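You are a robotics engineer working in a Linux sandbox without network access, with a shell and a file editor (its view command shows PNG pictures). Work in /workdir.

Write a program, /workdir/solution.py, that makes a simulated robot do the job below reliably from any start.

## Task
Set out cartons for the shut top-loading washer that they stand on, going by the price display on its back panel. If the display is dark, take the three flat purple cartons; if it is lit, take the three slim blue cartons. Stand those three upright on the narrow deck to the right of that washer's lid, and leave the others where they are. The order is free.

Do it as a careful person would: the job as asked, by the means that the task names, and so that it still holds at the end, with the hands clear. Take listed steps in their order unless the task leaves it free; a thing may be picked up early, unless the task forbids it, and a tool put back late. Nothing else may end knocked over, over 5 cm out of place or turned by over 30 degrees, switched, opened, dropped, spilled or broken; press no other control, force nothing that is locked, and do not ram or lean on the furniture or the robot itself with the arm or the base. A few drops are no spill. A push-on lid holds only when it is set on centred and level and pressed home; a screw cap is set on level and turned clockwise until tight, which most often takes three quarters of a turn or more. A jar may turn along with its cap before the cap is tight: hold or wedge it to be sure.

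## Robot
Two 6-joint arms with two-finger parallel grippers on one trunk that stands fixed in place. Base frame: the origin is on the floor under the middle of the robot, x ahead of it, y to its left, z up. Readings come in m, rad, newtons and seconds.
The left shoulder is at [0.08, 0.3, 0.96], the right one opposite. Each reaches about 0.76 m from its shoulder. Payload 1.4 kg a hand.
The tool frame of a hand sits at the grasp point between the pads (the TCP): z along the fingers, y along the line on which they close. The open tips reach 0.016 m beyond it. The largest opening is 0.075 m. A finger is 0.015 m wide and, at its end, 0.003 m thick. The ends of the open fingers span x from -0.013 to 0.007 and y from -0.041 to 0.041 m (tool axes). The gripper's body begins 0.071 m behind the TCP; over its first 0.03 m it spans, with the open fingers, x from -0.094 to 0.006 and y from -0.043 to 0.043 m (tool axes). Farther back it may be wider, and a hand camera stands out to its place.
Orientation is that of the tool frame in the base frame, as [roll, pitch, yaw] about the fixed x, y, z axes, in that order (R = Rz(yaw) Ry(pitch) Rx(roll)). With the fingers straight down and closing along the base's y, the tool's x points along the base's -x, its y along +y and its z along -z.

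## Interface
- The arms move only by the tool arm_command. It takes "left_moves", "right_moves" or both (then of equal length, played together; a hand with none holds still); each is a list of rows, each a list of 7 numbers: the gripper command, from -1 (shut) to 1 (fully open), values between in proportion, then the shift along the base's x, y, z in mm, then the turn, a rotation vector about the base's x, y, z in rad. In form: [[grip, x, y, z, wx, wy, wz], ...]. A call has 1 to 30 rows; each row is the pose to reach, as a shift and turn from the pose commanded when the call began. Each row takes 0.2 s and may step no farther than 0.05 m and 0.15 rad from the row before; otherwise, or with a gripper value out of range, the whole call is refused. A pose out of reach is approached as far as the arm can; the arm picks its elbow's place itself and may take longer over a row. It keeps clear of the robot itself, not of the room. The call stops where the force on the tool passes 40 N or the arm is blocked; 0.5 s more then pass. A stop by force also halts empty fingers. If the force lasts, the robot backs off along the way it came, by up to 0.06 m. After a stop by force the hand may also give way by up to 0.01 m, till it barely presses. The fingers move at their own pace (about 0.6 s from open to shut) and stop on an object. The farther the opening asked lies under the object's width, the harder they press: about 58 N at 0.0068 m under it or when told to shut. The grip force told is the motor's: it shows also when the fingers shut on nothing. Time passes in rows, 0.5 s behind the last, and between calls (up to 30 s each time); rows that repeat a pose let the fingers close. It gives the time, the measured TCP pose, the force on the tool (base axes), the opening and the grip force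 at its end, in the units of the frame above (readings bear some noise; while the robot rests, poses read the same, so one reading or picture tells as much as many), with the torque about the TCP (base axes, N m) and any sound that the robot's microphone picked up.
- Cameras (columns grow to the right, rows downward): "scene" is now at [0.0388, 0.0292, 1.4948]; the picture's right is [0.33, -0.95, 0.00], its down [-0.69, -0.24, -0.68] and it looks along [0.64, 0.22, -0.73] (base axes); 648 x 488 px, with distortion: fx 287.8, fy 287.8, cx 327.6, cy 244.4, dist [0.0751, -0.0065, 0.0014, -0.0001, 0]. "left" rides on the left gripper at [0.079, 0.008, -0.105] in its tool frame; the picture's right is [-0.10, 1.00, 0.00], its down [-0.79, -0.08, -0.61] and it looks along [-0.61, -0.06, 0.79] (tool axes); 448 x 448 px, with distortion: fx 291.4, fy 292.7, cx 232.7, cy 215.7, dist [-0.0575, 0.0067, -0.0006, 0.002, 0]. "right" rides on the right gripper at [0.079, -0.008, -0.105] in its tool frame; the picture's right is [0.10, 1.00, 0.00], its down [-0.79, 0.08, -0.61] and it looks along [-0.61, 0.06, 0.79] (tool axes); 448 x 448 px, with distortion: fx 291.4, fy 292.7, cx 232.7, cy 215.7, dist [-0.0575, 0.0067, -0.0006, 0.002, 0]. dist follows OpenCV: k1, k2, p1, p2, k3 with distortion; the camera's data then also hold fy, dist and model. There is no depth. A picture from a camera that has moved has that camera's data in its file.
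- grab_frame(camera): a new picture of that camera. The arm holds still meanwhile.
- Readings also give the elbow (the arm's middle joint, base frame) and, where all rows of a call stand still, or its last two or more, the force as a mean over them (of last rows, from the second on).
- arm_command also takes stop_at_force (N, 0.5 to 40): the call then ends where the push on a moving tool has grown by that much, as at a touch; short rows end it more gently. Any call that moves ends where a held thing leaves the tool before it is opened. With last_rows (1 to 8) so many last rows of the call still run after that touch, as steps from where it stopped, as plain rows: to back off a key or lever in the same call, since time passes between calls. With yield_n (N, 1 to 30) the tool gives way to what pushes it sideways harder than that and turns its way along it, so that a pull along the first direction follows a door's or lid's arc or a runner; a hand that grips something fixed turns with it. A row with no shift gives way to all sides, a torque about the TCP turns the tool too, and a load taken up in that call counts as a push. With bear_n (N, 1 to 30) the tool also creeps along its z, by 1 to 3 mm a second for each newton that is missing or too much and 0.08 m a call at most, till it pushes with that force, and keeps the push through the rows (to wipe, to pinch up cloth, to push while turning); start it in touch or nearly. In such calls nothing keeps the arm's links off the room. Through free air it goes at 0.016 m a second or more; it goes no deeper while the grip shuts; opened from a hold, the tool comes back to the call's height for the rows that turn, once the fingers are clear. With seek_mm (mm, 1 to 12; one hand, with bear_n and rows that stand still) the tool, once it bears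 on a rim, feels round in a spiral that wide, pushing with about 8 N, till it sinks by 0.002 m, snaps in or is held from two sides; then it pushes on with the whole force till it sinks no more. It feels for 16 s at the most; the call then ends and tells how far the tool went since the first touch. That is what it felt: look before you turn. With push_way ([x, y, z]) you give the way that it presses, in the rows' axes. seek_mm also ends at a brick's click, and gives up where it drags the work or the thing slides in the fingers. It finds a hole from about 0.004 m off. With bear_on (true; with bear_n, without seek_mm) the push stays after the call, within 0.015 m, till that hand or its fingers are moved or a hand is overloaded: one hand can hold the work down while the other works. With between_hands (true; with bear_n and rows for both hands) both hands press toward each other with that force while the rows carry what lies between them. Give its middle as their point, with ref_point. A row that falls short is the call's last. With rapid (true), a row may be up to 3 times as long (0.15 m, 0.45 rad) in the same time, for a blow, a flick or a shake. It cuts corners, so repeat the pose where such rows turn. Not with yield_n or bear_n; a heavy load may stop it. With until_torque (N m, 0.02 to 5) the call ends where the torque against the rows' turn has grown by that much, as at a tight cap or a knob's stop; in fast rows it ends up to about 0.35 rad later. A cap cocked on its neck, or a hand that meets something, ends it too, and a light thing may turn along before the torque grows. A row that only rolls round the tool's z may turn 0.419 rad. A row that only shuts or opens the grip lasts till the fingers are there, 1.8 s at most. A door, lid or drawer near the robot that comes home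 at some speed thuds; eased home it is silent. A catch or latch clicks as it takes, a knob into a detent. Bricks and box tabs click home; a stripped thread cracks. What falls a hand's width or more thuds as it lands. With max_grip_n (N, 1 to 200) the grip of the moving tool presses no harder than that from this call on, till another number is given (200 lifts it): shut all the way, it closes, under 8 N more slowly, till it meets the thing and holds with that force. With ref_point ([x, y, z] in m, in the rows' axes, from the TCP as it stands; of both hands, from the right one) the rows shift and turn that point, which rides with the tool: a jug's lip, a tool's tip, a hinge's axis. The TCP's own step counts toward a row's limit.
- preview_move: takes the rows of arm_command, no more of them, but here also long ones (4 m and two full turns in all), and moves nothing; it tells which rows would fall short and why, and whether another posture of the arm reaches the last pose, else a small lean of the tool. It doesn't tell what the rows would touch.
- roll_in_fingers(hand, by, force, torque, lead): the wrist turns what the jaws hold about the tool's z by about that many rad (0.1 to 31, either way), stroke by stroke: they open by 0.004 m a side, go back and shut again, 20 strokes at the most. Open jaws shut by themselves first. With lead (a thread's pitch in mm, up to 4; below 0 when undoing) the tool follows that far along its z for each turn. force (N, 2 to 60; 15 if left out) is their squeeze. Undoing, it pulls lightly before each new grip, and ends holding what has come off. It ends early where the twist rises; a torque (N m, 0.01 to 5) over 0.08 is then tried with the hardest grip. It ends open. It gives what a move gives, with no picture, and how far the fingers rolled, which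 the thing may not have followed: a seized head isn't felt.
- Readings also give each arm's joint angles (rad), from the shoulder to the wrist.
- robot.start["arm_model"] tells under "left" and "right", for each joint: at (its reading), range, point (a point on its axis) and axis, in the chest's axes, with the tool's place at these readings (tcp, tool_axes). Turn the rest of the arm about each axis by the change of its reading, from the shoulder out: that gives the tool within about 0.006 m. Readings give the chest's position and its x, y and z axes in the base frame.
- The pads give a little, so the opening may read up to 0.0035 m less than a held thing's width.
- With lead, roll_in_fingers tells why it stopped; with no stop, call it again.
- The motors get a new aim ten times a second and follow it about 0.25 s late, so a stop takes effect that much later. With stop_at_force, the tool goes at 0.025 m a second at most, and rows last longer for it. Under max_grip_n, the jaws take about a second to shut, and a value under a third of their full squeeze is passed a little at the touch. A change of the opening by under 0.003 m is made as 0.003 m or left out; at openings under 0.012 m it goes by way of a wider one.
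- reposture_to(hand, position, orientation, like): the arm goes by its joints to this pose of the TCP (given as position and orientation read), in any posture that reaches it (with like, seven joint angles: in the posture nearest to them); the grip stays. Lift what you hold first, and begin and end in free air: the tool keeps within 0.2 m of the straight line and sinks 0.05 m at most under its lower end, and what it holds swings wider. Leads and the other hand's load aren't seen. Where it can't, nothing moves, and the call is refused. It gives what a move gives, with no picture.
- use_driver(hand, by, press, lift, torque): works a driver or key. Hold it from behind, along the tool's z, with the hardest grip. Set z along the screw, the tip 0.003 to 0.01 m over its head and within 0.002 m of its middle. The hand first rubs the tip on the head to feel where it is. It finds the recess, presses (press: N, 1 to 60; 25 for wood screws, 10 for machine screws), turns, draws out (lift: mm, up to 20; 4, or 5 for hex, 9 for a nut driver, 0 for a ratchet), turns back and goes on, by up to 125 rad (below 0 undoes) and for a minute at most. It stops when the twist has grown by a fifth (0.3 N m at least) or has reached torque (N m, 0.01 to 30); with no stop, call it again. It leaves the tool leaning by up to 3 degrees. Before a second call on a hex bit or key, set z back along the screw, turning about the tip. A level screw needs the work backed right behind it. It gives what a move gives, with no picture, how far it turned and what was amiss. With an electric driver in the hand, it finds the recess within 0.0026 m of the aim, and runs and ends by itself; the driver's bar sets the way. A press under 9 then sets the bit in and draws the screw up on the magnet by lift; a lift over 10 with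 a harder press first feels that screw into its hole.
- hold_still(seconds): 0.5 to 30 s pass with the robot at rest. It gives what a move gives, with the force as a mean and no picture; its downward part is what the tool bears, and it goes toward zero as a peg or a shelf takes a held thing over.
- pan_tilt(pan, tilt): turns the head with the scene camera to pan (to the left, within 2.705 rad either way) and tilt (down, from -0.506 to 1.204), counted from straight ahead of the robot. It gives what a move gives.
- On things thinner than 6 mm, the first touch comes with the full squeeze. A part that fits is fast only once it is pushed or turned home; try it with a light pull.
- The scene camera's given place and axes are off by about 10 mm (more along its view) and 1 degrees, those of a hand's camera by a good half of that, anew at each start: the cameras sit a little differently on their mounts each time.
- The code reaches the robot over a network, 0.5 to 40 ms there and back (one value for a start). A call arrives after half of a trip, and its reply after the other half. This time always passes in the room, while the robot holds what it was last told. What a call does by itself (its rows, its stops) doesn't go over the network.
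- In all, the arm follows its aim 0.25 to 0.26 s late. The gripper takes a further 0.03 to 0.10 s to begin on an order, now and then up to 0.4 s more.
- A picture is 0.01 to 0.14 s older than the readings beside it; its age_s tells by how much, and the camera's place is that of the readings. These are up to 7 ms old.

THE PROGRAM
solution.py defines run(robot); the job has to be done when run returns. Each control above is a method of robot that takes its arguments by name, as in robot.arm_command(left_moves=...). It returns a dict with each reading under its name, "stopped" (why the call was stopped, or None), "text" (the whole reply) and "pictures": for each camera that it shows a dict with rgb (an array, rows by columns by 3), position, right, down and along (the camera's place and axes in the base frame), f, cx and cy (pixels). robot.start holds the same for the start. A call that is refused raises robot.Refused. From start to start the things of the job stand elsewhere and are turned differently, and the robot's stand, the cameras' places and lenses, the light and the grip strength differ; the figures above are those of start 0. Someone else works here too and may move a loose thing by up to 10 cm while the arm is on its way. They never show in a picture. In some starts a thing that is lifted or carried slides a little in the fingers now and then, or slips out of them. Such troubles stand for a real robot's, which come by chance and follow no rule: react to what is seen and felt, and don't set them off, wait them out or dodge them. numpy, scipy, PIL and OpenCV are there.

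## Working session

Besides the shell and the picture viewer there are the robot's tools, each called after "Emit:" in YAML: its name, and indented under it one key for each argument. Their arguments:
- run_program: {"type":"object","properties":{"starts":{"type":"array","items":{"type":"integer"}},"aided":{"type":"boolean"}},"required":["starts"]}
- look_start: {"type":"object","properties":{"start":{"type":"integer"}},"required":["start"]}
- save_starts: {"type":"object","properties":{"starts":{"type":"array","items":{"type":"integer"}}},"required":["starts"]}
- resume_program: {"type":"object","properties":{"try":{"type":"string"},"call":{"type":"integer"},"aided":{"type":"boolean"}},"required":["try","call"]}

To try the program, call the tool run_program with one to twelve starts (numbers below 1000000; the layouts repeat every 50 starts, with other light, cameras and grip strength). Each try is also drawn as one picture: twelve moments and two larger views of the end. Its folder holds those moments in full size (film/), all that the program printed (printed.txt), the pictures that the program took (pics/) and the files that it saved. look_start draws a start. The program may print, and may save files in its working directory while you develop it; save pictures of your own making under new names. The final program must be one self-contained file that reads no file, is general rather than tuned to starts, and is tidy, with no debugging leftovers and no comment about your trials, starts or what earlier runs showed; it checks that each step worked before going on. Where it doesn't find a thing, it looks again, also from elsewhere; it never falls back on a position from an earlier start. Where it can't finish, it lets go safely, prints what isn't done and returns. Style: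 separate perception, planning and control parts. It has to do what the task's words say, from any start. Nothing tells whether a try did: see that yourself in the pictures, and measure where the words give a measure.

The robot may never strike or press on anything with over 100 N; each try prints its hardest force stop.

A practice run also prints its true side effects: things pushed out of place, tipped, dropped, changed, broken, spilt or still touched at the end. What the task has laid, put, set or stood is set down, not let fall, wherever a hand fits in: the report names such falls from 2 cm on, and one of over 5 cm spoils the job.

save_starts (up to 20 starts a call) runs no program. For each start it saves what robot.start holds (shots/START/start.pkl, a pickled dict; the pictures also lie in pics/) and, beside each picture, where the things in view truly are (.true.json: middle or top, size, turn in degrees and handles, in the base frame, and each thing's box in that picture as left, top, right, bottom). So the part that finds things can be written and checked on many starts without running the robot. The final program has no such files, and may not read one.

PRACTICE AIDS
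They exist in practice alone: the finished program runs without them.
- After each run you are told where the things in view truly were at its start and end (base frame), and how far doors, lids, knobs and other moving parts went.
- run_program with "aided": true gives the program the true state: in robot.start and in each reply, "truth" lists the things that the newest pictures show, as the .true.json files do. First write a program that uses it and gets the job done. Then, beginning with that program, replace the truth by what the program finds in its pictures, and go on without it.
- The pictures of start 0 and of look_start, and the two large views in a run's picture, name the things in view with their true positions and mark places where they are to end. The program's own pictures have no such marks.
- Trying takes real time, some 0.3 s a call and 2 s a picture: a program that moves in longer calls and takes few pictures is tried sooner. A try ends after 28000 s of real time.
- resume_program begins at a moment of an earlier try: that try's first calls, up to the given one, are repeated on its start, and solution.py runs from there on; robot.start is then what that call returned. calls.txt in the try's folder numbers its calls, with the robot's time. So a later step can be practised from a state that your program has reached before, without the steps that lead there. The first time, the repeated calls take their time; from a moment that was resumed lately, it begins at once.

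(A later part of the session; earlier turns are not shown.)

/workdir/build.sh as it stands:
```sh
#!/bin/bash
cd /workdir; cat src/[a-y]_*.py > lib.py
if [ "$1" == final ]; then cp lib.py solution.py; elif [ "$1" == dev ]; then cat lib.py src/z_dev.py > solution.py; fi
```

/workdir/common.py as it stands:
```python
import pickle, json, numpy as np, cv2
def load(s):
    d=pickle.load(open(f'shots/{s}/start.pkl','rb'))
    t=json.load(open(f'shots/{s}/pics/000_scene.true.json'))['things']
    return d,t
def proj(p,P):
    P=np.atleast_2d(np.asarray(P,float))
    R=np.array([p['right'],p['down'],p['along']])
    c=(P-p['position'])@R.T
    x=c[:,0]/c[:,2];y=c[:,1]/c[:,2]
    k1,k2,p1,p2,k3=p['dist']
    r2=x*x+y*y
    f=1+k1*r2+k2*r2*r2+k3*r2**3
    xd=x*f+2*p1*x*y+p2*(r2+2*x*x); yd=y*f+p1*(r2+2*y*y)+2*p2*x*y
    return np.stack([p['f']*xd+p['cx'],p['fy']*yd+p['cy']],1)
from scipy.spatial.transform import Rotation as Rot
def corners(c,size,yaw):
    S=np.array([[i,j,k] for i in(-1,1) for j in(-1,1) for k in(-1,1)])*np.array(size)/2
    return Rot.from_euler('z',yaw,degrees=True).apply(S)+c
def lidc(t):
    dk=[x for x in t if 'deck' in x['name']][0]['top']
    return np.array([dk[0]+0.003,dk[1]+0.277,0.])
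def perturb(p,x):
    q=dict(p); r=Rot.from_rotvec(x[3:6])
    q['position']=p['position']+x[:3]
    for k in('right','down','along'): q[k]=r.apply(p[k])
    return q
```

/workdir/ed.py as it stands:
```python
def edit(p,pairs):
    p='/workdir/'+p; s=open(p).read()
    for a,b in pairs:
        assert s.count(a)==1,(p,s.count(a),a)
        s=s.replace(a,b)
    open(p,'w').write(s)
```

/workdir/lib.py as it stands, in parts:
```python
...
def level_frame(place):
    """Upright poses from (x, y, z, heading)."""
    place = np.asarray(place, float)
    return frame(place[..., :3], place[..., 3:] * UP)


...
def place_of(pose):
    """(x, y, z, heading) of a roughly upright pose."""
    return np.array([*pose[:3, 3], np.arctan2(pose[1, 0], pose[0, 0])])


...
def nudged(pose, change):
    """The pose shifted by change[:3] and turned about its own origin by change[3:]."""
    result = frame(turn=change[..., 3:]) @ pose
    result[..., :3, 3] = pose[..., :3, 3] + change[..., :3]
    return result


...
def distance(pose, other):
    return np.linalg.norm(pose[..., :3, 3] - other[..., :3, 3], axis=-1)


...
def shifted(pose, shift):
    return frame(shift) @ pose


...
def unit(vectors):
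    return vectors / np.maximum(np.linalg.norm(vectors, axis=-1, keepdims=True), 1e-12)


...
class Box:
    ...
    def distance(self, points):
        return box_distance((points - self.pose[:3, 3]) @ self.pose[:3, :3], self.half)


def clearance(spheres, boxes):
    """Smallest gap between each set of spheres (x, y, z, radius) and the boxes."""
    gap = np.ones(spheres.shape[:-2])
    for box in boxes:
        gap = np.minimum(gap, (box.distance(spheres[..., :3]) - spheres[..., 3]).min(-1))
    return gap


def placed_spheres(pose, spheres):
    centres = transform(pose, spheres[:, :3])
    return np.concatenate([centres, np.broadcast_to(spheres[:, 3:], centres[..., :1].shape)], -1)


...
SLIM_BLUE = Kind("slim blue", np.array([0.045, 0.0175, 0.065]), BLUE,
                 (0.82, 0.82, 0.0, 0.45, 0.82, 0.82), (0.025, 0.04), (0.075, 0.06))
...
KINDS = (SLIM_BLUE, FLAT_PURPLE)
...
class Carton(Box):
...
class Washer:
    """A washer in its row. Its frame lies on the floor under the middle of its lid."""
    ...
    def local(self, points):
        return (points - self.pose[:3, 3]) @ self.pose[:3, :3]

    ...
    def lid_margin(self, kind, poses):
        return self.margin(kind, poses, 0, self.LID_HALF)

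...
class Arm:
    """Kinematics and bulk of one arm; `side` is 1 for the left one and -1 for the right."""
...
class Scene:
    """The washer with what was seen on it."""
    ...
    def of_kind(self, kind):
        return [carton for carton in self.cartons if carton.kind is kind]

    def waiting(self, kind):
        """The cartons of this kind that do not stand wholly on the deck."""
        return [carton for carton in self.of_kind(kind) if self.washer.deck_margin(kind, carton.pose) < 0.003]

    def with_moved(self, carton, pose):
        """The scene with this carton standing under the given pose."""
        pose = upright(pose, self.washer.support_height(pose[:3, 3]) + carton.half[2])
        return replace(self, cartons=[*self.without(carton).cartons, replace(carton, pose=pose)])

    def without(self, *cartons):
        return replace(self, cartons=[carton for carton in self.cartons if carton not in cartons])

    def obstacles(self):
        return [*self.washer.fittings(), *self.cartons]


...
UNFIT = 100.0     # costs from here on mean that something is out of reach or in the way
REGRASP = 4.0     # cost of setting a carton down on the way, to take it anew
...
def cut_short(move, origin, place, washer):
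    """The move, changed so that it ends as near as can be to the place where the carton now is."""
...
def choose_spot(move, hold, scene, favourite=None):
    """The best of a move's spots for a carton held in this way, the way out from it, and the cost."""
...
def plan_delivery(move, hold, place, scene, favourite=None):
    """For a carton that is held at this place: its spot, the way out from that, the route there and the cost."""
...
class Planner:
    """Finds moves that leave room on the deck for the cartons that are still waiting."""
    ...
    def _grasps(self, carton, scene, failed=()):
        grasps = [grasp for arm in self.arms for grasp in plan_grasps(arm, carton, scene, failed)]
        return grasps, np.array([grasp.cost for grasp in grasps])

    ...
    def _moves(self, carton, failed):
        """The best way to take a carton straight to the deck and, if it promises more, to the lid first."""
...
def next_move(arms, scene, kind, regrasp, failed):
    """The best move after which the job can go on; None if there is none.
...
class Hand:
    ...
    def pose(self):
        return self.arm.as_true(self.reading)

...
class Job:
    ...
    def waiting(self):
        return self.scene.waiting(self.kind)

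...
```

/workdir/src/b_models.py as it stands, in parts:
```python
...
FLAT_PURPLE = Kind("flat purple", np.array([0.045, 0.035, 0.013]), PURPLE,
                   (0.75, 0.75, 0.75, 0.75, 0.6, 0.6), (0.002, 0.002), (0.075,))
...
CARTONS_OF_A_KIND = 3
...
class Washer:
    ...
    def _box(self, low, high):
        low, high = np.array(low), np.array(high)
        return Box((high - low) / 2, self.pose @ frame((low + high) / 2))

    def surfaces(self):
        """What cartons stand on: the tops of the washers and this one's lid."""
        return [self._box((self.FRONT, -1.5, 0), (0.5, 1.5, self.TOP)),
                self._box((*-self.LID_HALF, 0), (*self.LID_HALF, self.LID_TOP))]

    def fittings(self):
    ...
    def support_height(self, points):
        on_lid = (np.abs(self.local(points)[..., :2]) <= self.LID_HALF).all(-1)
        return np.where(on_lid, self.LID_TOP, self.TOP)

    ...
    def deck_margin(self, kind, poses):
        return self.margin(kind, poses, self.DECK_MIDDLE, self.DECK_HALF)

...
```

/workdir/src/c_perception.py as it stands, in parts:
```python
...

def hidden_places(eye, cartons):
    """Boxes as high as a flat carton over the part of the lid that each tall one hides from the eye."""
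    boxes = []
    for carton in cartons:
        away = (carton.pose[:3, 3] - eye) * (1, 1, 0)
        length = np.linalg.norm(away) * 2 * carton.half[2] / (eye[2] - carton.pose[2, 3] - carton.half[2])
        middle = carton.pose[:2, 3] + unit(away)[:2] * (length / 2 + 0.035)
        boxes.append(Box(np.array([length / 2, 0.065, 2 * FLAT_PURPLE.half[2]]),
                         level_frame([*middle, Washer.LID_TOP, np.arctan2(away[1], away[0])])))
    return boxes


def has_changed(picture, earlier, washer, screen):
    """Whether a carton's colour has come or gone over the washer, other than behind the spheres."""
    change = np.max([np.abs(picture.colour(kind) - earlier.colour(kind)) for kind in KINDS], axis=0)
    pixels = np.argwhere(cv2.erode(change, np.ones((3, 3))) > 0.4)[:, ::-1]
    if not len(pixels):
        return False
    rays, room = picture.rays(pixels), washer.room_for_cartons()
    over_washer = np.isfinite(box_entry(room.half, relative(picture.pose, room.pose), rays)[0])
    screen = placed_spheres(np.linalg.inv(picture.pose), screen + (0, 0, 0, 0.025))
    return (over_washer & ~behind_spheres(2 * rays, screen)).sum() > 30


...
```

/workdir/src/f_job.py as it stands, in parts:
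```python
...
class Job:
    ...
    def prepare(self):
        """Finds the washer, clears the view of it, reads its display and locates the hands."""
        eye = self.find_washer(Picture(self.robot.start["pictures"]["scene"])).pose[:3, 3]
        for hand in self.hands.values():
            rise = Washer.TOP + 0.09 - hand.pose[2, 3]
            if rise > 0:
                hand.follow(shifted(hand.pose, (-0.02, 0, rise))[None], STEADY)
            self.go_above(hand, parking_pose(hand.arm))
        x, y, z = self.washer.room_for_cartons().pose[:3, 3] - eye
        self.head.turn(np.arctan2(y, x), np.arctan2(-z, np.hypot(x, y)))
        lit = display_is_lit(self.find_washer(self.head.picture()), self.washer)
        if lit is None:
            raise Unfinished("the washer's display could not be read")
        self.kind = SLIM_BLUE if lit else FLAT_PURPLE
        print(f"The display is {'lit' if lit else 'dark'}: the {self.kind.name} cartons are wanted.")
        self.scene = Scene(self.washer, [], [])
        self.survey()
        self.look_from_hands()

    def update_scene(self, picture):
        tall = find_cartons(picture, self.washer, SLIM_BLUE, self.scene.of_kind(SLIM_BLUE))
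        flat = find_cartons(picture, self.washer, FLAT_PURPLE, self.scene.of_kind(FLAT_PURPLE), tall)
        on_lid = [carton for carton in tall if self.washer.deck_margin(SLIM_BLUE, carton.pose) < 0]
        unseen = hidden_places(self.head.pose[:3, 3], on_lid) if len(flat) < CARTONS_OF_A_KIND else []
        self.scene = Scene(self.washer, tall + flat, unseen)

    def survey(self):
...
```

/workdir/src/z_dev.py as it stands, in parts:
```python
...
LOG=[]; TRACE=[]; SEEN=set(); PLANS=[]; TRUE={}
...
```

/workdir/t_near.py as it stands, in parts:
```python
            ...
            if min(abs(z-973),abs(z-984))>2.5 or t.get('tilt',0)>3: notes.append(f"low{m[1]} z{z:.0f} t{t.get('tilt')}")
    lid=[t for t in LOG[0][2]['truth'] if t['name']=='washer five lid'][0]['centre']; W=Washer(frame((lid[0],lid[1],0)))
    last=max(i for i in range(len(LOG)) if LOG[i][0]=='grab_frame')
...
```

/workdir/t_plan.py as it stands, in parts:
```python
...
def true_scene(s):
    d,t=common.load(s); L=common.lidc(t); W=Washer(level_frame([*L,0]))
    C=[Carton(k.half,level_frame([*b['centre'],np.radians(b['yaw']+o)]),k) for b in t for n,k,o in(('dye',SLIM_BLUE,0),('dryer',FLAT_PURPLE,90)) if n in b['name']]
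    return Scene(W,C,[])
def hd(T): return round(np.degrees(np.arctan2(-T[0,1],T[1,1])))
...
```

View /workdir/runs/017_start140/film.png

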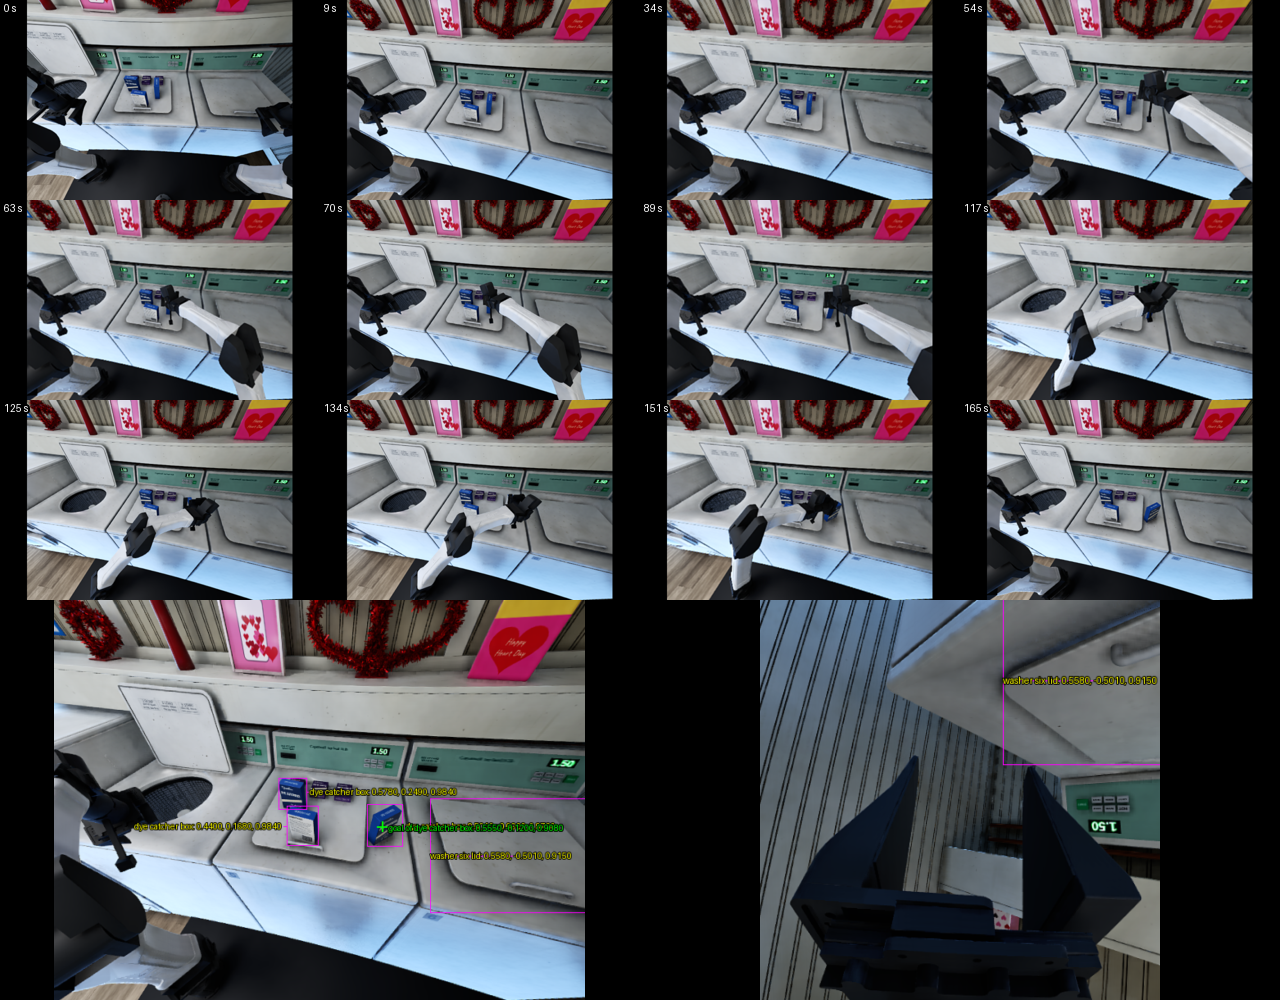

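```bash
cd /workdir && export OMP_NUM_THREADS=1; cat > t_dec.py <<'E'
from lib import *
import sys,pickle,lib
np.set_printoptions(suppress=True,linewidth=200,precision=1)
def load(run,k):
    arms,W,C,U=pickle.load(open(f'runs/{run}/plans.pkl','rb'))[k]; K={k.name:k for k in KINDS}
    arms=[Arm(*a) for a in arms]; W=Washer(W); sc=Scene(W,[Carton(K[n].half,p,K[n]) for n,p in C],[Box(*u) for u in U])
    return arms,sc,sc.waiting(SLIM_BLUE)
def pl(T): p=place_of(T); return (p*(1000,1000,1000,57.3)).round().astype(int).tolist()
if __name__=='__main__':
  for k in sys.argv[2:]:
    arms,sc,wait=load(sys.argv[1],int(k)); P=Planner(arms,sc,wait,REGRASP); print('plan',k,[pl(c.pose) for c in sc.cartons],len(sc.unseen))
    for c in wait:
        gs,picks=P._grasps(c,sc); print(' ',pl(c.pose),'L',np.minimum(picks[:18],999).round().astype(int).tolist(),'R',np.minimum(picks[18:],999).round().astype(int).tolist())
        for m in P._moves(c,[]):
            g=m.grasp; around=sc.without(c); spot,_,c1=choose_spot(m,g.hold,around); i=np.argmax((m.spots==spot).all((1,2)))
            tot=plan_delivery(m,g.hold,g.tool@np.linalg.inv(g.hold),around)[3]
            print('    ',g.arm.name,'dip',round(np.degrees(np.arctan2(-g.hold[2,2],g.hold[0,2]))),'pick %.1f'%g.cost,pl(spot),'put %.1f prospects %.1f carry %.1f'%(c1-m.prospects[i],m.prospects[i],2*(tot-c1)))
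E
python t_dec.py 017_start140 0 1 2; python - <<'E'
from t_dec import *
arms,sc,w=load('017_start140',2)
for a in arms: print(a.name,(a.errors*np.repeat((57.3,1000),(6,3))))
print(sc.washer.pose[:3,3]); print([(b.half*1000,pl(b.pose)) for b in sc.unseen])
E
grep -n "dry" runs/017_start140/trace.txt | head -5 | cut -c1-200
```

```text
plan 0 [[538, 63, 984, -176], [434, 168, 984, 84], [571, 249, 984, -100], [684, 59, 932, -179], [686, 169, 932, 2]] 3
  [538, 63, 984, -176] L [5, 5, 4, 4, 2, 1, 317, 999, 999, 999, 999, 999, 511, 265, 10, 10, 11, 14] R [5, 5, 4, 4, 8, 596, 999, 999, 999, 999, 999, 999, 999, 801, 504, 384, 369, 392]
     right dip 30 pick 3.8 [651, -121, 973, 15] put 0.0 prospects 12.6 carry 7.6
  [434, 168, 984, 84] L [5, 4, 3, 3, 4, 5, 8, 279, 944, 866, 484, 310, 9, 5, 4, 3, 3, 6] R [5, 4, 4, 4, 7, 550, 999, 999, 999, 999, 999, 999, 999, 825, 522, 481, 356, 487]
     right dip 30 pick 3.8 [651, -121, 973, 15] put 0.0 prospects 12.5 carry 16.1
  [571, 249, 984, -100] L [12, 12, 13, 16, 402, 739, 999, 999, 999, 999, 999, 999, 967, 261, 231, 14, 13, 11] R [499, 600, 714, 999, 999, 999, 999, 999, 999, 999, 999, 999, 999, 999, 999, 999, 999, 999]
     left dip 10 pick 12.1 [651, -121, 973, -15] put 1.4 prospects 2.4 carry 44.7
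plan 1 [[536, -77, 973, 14], [434, 168, 984, 85], [571, 249, 984, -100], [686, 59, 932, -179], [685, 170, 932, 0]] 3
  [536, -77, 973, 14] L [1, 1, 1, 3, 9, 528, 879, 999, 999, 999, 999, 999, 999, 666, 439, 320, 338, 377] R [1, 0, 0, 0, 0, 0, 677, 999, 999, 999, 999, 999, 581, 345, 363, 408, 490, 626]
     left dip 15 pick 0.6 [531, -121, 973, -90] put 4.4 prospects 25.2 carry 8.5
  [434, 168, 984, 85] L [5, 4, 3, 3, 4, 5, 8, 278, 943, 866, 484, 313, 9, 5, 4, 3, 3, 6] R [1, 0, 0, 1, 6, 563, 999, 999, 999, 999, 999, 999, 999, 822, 518, 476, 458, 476]
     right dip 20 pick 0.1 [451, -151, 973, 0] put 1.5 prospects 30.8 carry 15.7
  [571, 249, 984, -100] L [12, 12, 13, 16, 401, 738, 999, 999, 999, 999, 999, 999, 966, 260, 229, 14, 13, 11] R [501, 602, 717, 999, 999, 999, 999, 999, 999, 999, 999, 999, 999, 999, 999, 999, 999, 999]
     left dip 10 pick 12.0 [451, -151, 973, 0] put 1.6 prospects 21.3 carry 13.9
plan 2 [[495, -99, 973, -49], [434, 168, 984, 84], [571, 249, 984, -101], [686, 59, 932, -179], [685, 169, 932, 1]] 3
  [495, -99, 973, -49] L [3, 2, 0, 0, 0, 4, 667, 999, 999, 999, 999, 999, 999, 562, 504, 553, 638, 767] R [5, 4, 3, 3, 5, 11, 800, 999, 999, 999, 999, 999, 384, 261, 7, 4, 4, 8]
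     left dip 40 pick 0.0 [391, -121, 973, -75] put 0.0 prospects 116.3 carry 6.3
  [434, 168, 984, 84] L [5, 4, 3, 3, 4, 6, 9, 303, 976, 966, 513, 329, 210, 6, 5, 4, 3, 6] R [1, 1, 1, 1, 6, 560, 999, 999, 999, 999, 999, 999, 999, 829, 525, 484, 357, 488]
     right dip 20 pick 0.6 [651, -121, 973, 45] put 100.8 prospects 18.0 carry 20.5
  [571, 249, 984, -101] L [12, 13, 14, 222, 407, 745, 999, 999, 999, 999, 999, 999, 977, 265, 229, 15, 14, 11] R [499, 600, 715, 999, 999, 999, 999, 999, 999, 999, 999, 999, 999, 999, 999, 999, 999, 999]
     left dip 15 pick 12.6 [391, -121, 973, -75] put 1.1 prospects 106.4 carry 15.7
left [-0.   0.1  0.1  2.8 -1.2 -1.2  0.6  4.9 -8.3]
right [  0.1  -0.1  -0.1  -6.2   2.1  -4.  -38.3   7.5  -5. ]
[0.6 0.2 0. ]
[(array([65.6, 65. , 26. ]), [592, -124, 919, -15]), (array([60.3, 65. , 26. ]), [523, 202, 919, 21]), (array([83.2, 65. , 26. ]), [679, 297, 919, 24])]
3:   truth 7 ('dry', 693, 170, 932, -90, 0) ('dry', 693, 280, 932, -90, 0) ('dry', 693, 60, 932, -90, 0)
```

```bash
cd /workdir && export OMP_NUM_THREADS=1; grep "^  look" runs/017_start140/trace.txt | cut -c1-150; python - <<'E'
from t_dec import *
import glob,os
for k in range(3):
    arms,sc,w=load('017_start140',k)
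    print([(a.errors*np.repeat((57.3,1000),(6,3))).round().astype(int).tolist() for a in arms])
E=[]
for r in sorted(glob.glob('runs/01[4-7]*')):
    P=pickle.load(open(r+'/plans.pkl','rb'))
    for p in P: E.append((max(np.abs(a[2][6:]).max() for a in p[0])*1000,r[5:]))
E.sort(reverse=True); print([(round(e),r) for e,r in E[:25]]); print(np.percentile([e for e,r in E],[50,75,90]))
E
```

```text
  look 7 OK 1 [-12   3  -6] [-0.2  2.6 -0.6] 179/215 56/81 113/132 74/100 7/18 15/19 [[0, -1, -1], [-2, -1, -2], [4, -2, 2]]
  look 10 OK 10 [-17  11  14] [ 1.1 -6.8  1.7] 115/123 91/108 100/108 75/99 33/43 3/6 [[-2, -2, 0], [-2, 0, 1], [2, 2, 4]]
  look 17 OK 1 [ 0  1 -4] [-0.2 -0.4  0.3] 90/92 100/106 56/56 42/46 11/38 19/45 [[-2, 0, 1], [-2, 0, -1], [0, 1, 1]]
  look 20 OK 1 [-1  2  0] [0.  0.2 0.2] 65/67 111/113 0/0 95/103 12/43 20/43 [[-2, -2, 0], [0, 2, 5]]
  look 26 OK 0 [0 0 0] [-0.1 -0.  -0. ] 83/83 0/0 63/66 12/42 20/43 94/110 held
  look 29 OK 0 [1 2 0] [ 0.3 -0.  -0.2] 121/127 0/0 0/0 16/36 25/63 86/90 held
  look 30 OK 0 [0 0 0] [-0.  0. -0.] 121/127 0/0 0/0 16/36 23/64 84/90 held
  look 33 OK 0 [ 0  1 -1] [-0.  -0.2 -0.1] 120/126 0/0 0/0 22/48 15/47 88/91 held
  look 50 OK 1 [ 6  1 -9] [1.7 0.  0. ] 108/118 105/109 0/0 0/0 41/74 11/48 [[1, 1, -1]]
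  look 53 OK 1 [-2 -3  1] [ 0.  -0.1 -0.3] 83/88 97/100 0/0 0/0 38/90 1/30 [[-2, -1, -1]]
  look 59 OK 2 [ 0  1 12] [ 0.2  2.  -0.3] 103/109 0/0 0/0 12/57 4/20 77/102 held
  look 62 OK 0 [-1  4 -4] [-0.1 -1.2 -0.2] 111/117 0/0 0/0 8/47 0/0 76/100 held
  look 65 OK 0 [ 1 -1 -3] [-0.1 -0.2  0.4] 109/109 0/0 0/0 0/0 0/0 79/99 held
  look 68 OK 0 [ 0  2 -3] [-0.2 -0.5  0.1] 63/69 0/0 0/0 0/0 0/0 70/98 held
  look 69 OK 0 [ 0 -1  0] [ 0. -0.  0.] 64/69 0/0 0/0 0/0 0/0 73/100 held
[[0, 0, 0, 2, -1, 0, -2, 3, -1], [0, 0, 0, -5, 2, -4, -38, 4, 2]]
[[0, 0, 0, 2, -1, 0, -2, 3, -1], [0, 0, 0, -6, 2, -4, -38, 8, -5]]
[[0, 0, 0, 3, -1, -1, 1, 5, -8], [0, 0, 0, -6, 2, -4, -38, 8, -5]]
[(42, '017_start149'), (40, '017_start149'), (40, '017_start149'), (40, '017_start149'), (38, '017_start140'), (38, '017_start140'), (38, '017_start140'), (34, '015_start20'), (33, '015_start20'), (33, '015_start20'), (32, '015_start20'), (29, '016_start48'), (29, '016_start48'), (29, '016_start48'), (28, '015_start27'), (28, '015_start27'), (28, '016_start46'), (28, '015_start27'), (26, '014_start43'), (26, '014_start43'), (26, '014_start43'), (25, '017_start142'), (25, '017_start142'), (24, '017_start142'), (24, '017_start104')]
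[14.5 19.7 26. ]
```

```bash
cd /workdir && export OMP_NUM_THREADS=1; python - <<'E'
from ed import edit
edit('src/f_job.py',[
("""        on_lid = [carton for carton in tall if self.washer.deck_margin(SLIM_BLUE, carton.pose) < 0]
        unseen = hidden_places(self.head.pose[:3, 3], on_lid) if len(flat) < CARTONS_OF_A_KIND else []
        self.scene = Scene(self.washer, tall + flat, unseen)
""","""        unseen = still_unseen(self.head.pose[:3, 3], tall, self.scene) if len(flat) < CARTONS_OF_A_KIND else []
        self.scene = Scene(self.washer, tall + flat, unseen)
"""),
("self.scene = Scene(self.washer, [], [])","self.scene = Scene(self.washer, [], [self.washer.lid()])"),
])
edit('src/b_models.py',[
('''    def surfaces(self):
        """What cartons stand on: the tops of the washers and this one's lid."""
        return [self._box((self.FRONT, -1.5, 0), (0.5, 1.5, self.TOP)),
                self._box((*-self.LID_HALF, 0), (*self.LID_HALF, self.LID_TOP))]
''','''    def lid(self):
        return self._box((*-self.LID_HALF, 0), (*self.LID_HALF, self.LID_TOP))

    def surfaces(self):
        """What cartons stand on: the tops of the washers and this one's lid."""
        return [self._box((self.FRONT, -1.5, 0), (0.5, 1.5, self.TOP)), self.lid()]
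''')])
s=open('src/c_perception.py').read()
a=s.index('def hidden_places('); b=s.index('def has_changed(')
s=s[:a]+'''def hidden_place(eye, carton):
    """A box as high as a flat carton over the part of the lid that a tall one hides from the eye."""
    away = (carton.pose[:3, 3] - eye) * (1, 1, 0)
    length = np.linalg.norm(away) * 2 * carton.half[2] / (eye[2] - carton.pose[2, 3] - carton.half[2])
    middle = carton.pose[:2, 3] + unit(away)[:2] * (length / 2 + 0.035)
    return Box(np.array([length / 2, 0.065, 2 * FLAT_PURPLE.half[2]]),
               level_frame([*middle, Washer.LID_TOP, np.arctan2(away[1], away[0])]))


def still_unseen(eye, tall, earlier):
    """The places that tall cartons on the lid hide now, as far as they were unseen in the earlier scene too."""
    hidden = [hidden_place(eye, carton) for carton in tall
              if earlier.washer.support_height(carton.pose[:3, 3]) == Washer.LID_TOP]
    return [box for box in hidden if any(old.distance(box.pose[:3, 3]) < 0.03 for old in earlier.unseen)]


'''+s[b:]
open('src/c_perception.py','w').write(s)
E
./build.sh dev; cat t_plan.py | head -30; grep -h "^survey" runs/01[3-7]*/trace.txt | awk '{for(i=1;i<=NF;i++) if($i=="margins") print $(i-1)}' | sort | uniq -c; for r in runs/01[3-7]*; do echo -n "$(basename $r | sed 's/.*start//'):$(grep -m2 '^survey' $r/trace.txt | tail -1 | awk '{for(i=1;i<=NF;i++) if($i=="margins") print $(i-1)}') "; done
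```

```text
from lib import *
import common,time,sys,pickle,lib
np.set_printoptions(suppress=True,linewidth=200,precision=2)
def true_scene(s):
    d,t=common.load(s); L=common.lidc(t); W=Washer(level_frame([*L,0]))
    C=[Carton(k.half,level_frame([*b['centre'],np.radians(b['yaw']+o)]),k) for b in t for n,k,o in(('dye',SLIM_BLUE,0),('dryer',FLAT_PURPLE,90)) if n in b['name']]
    return Scene(W,C,[])
def hd(T): return round(np.degrees(np.arctan2(-T[0,1],T[1,1])))
if __name__=='__main__':
  for s in map(int,sys.argv[1:]):
    sc=true_scene(s); arms=[Arm('left',1),Arm('right',-1)]; t0=time.time(); out=f'{s} L{sc.washer.pose[:2,3]}'
    for k in range(6):
        wait=[c for c in sc.cartons if c.kind is SLIM_BLUE and sc.washer.deck_margin(c.kind,c.pose)<0]
        if not wait: break
        tall=[c for c in sc.cartons if c.kind is SLIM_BLUE]
        sc=replace(sc,unseen=hidden_places(np.array([.04,.03,1.49]),wait) if len(sc.cartons)<6 else [])
        m=Planner(arms,sc,wait,REGRASP).best_move([])
        if m is None: out+=' NO PLAN'; break
        g=m.grasp; ar=sc.without(g.carton); spot,way,r,cc=plan_delivery(m,g.hold,g.tool@np.linalg.inv(g.hold),ar)
        _,cr=plan_reach(g.arm,parking_pose(g.arm),shifted(g.tool,g.way_out),g.opening,sc.obstacles()+sc.washer.surfaces())
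        skew=(hd(g.tool)-hd(g.carton.pose)+90)%180-90; dip=round(np.degrees(np.arctan2(-g.hold[2,2],g.hold[0,2])))
        pc=put_cost(g.arm,SLIM_BLUE,g.hold[None],spot[None],ar).min()
        out+=f' | {g.arm.name[0]} d{dip} sk{skew}{"n" if g.opening<.07 else ""}{"u" if g.way_out[2]>.069 and dip!=90 else ""} p{g.cost:.1f} {(1000*sc.washer.local(spot[:3,3])[:2]+(0,277)).round().astype(int)}{hd(spot)} q{pc:.1f} c{cc:.0f} h{1000*(r[:,2,3].max()-r[0,2,3]):.0f} r{cr:.0f}'
        sc=replace(sc,cartons=ar.cartons+[replace(g.carton,pose=spot)])
    print(out,f'{time.time()-t0:.0f}s',flush=True)
     10 4
     41 5
    277 6
10:6 11:5 12:4 13:6 14:6 7:5 8:6 9:6 15:6 16:6 17:6 18:6 22:6 23:6 25:6 28:6 32:6 39:6 43:6 47:5 15:6 17:6 19:6 20:6 24:5 26:6 27:6 29:5 30:6 31:6 33:6 39:6 17:6 21:6 34:6 35:6 36:5 37:6 38:5 41:6 44:6 45:6 46:4 48:6 100:6 101:6 102:6 103:6 104:5 105:5 106:6 130:6 140:5 142:4 147:5 149:6 
```

```bash
cd /workdir && export OMP_NUM_THREADS=1; cat > t_sim.py <<'E'
# offline job simulation with hidden flat cartons, arm errors, random cut-shorts and moved things
from t_plan import *
from t_dec import load
import glob
EYE=np.array([.04,.03,1.49])
ERR=[p[0] for r in sorted(glob.glob('runs/01[4-7]*')) for p in pickle.load(open(r+'/plans.pkl','rb'))[-1:]]
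def loc(sc,T): return f'{(1000*sc.washer.local(T[:3,3])[:2]+(0,277)).round().astype(int).tolist()}{hd(T)}'.replace(', ',',')
def seen(sc,hid,first=False):
    tall=sc.of_kind(SLIM_BLUE); vis=[c for c in hid if all(hidden_place(EYE,t).distance(c.pose[:3,3])>-.015 or abs(sc.washer.local(c.pose[:3,3])[0]-sc.washer.local(t.pose[:3,3])[0])<.03 for t in tall)]
    for c in vis: hid.remove(c)
    cs=sc.cartons+vis
    return Scene(sc.washer,cs,still_unseen(EYE,tall,sc) if len(cs)<6 else [])
def disturb(sc,hid,rng):
    c=rng.choice(sc.waiting(SLIM_BLUE))
    for _ in range(100):
        a=rng.uniform(0,6.28); p=shifted(c.pose,rng.uniform(.04,.1)*np.array([np.cos(a),np.sin(a),0]))
        if sc.washer.lid_margin(SLIM_BLUE,p)>0 and clearance(placed_spheres(p,SLIM_BLUE.spheres),sc.without(c).obstacles()+hid)>.02: return sc.with_moved(c,p)
    return sc
def play(arms,sc,hid=(),rng=None,p=0,dist=False):
    out='';t0=time.time();hid=list(hid);failed=[];at=rng.integers(3) if dist else -1
    for k in range(14):
        if k==at and sc.waiting(SLIM_BLUE): sc=disturb(sc,hid,rng); out+='|D'
        sc=seen(sc,hid); wait=sc.waiting(SLIM_BLUE)
        if not wait: return 'OK '+out+f' {time.time()-t0:.0f}s'
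        m=next_move(arms,sc,SLIM_BLUE,REGRASP+max(0,k+len(wait)-3),failed)
        if m is None:
            pickle.dump((arms,sc),open(f'w/jam{CASE}.pkl','wb'))
            return 'JAM '+out+str([loc(sc,c.pose) for c in sc.cartons])+f' unseen {len(sc.unseen)}'
        g=m.grasp; ar=sc.without(g.carton); o=g.tool@np.linalg.inv(g.hold); spot,way,r,cc=plan_delivery(m,g.hold,o,ar); tag='' if g.carton in wait else 'R'
        if rng is not None and k<4 and rng.random()<p:
            failed.append(g); h=shifted(g.hold,(0,0,.018))
            pl=r[int(rng.uniform(.3,.95)*len(r))]@np.linalg.inv(g.hold); spot,way,r,c2=plan_delivery(cut_short(m,o,pl,sc.washer),h,pl,ar); tag+='*' if c2<UNFIT else '*BLOCKED'
        out+=f'|{tag}{g.arm.name[0]}{loc(sc,spot)} c{g.cost+cc:.0f}'
        if rng is not None: spot=nudged(spot,rng.normal(size=6)*(.003,.003,0,0,0,.03))
        sc=sc.with_moved(g.carton,spot)
    return 'LOOP '+out
if __name__=='__main__':
    for a in sys.argv[1:]:
        CASE=a
        if ':' in a:
            arms,sc,_=load(a.split(':')[0],int(a.split(':')[1])); sc=replace(sc,unseen=[sc.washer.lid()]); print(a,play(arms,sc),flush=True)
        else:
            rng=np.random.default_rng(int(a)); sc=true_scene(int(a)%50); arms=[Arm(*e) for e in ERR[rng.integers(len(ERR))]]
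            print(a,play(arms,Scene(sc.washer,sc.of_kind(SLIM_BLUE),[sc.washer.lid()]),sc.of_kind(FLAT_PURPLE),rng,.3,int(a)>=1000),flush=True)
E
python t_sim.py 017_start140:0 017_start140:1 017_start140:2
(python t_sim.py $(seq 0 49) > w/s1.txt 2>&1 &); (python t_sim.py $(seq 1000 1049) > w/s2.txt 2>&1 &); sleep 450; wc -l w/s1.txt w/s2.txt
```

```text
017_start140:0 OK |r[100,0]15 c20|r[-40,-10]0 c20|l[-160,0]-90 c17 22s
017_start140:1 OK |r[100,0]0 c13|r[-40,-10]0 c20|l[-160,0]-90 c17 18s
017_start140:2 OK |l[-120,0]-15 c15|r[120,0]15 c23|l[0,0]-75 c17 18s
  19 w/s1.txt
  18 w/s2.txt
  37 total
```

```bash
cd /workdir; for i in $(seq 57); do pgrep -f t_sim.py >/dev/null || break; sleep 10; done; wc -l w/s1.txt w/s2.txt; grep -hv " OK " w/s1.txt w/s2.txt; grep -h " OK " w/s1.txt w/s2.txt | awk -F'|' 'NF>7 || /BLOCKED/ || /c[3-9][0-9]/'
```

```text
  46 w/s1.txt
  46 w/s2.txt
  92 total
3 OK |*r[-1,23]3 c9|*r[-143,31]-2 c19|Rr[-120,157]0 c30|r[100,0]15 c17|l[-50,157]0 c13|r[-20,0]60 c8 37s
33 OK |l[-120,117]0 c22|*r[7,16]0 c7|l[-160,0]-75 c21|*l[-87,22]-75 c20|l[-50,157]0 c23|Rr[120,0]15 c20|r[-20,0]30 c3 40s
1004 OK |D|l[-120,117]0 c22|*r[-79,15]-2 c19|l[-120,117]0 c35|r[140,0]30 c33|l[40,0]-75 c24 38s
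```

```bash
cd /workdir; for i in $(seq 57); do pgrep -f t_sim.py >/dev/null || break; sleep 10; done; cat w/s1.txt w/s2.txt | awk '{print $2}' | sort | uniq -c; python - <<'E'
from ed import edit
edit('t_near.py',[("""lid=[t for t in LOG[0][2]['truth'] if t['name']=='washer five lid'][0]['centre']""","""lid=[t for l in LOG for t in l[2].get('truth') or [] if t['name']=='washer five lid'][0]['centre']""")])
E
./build.sh dev
```

```text
    100 OK
```

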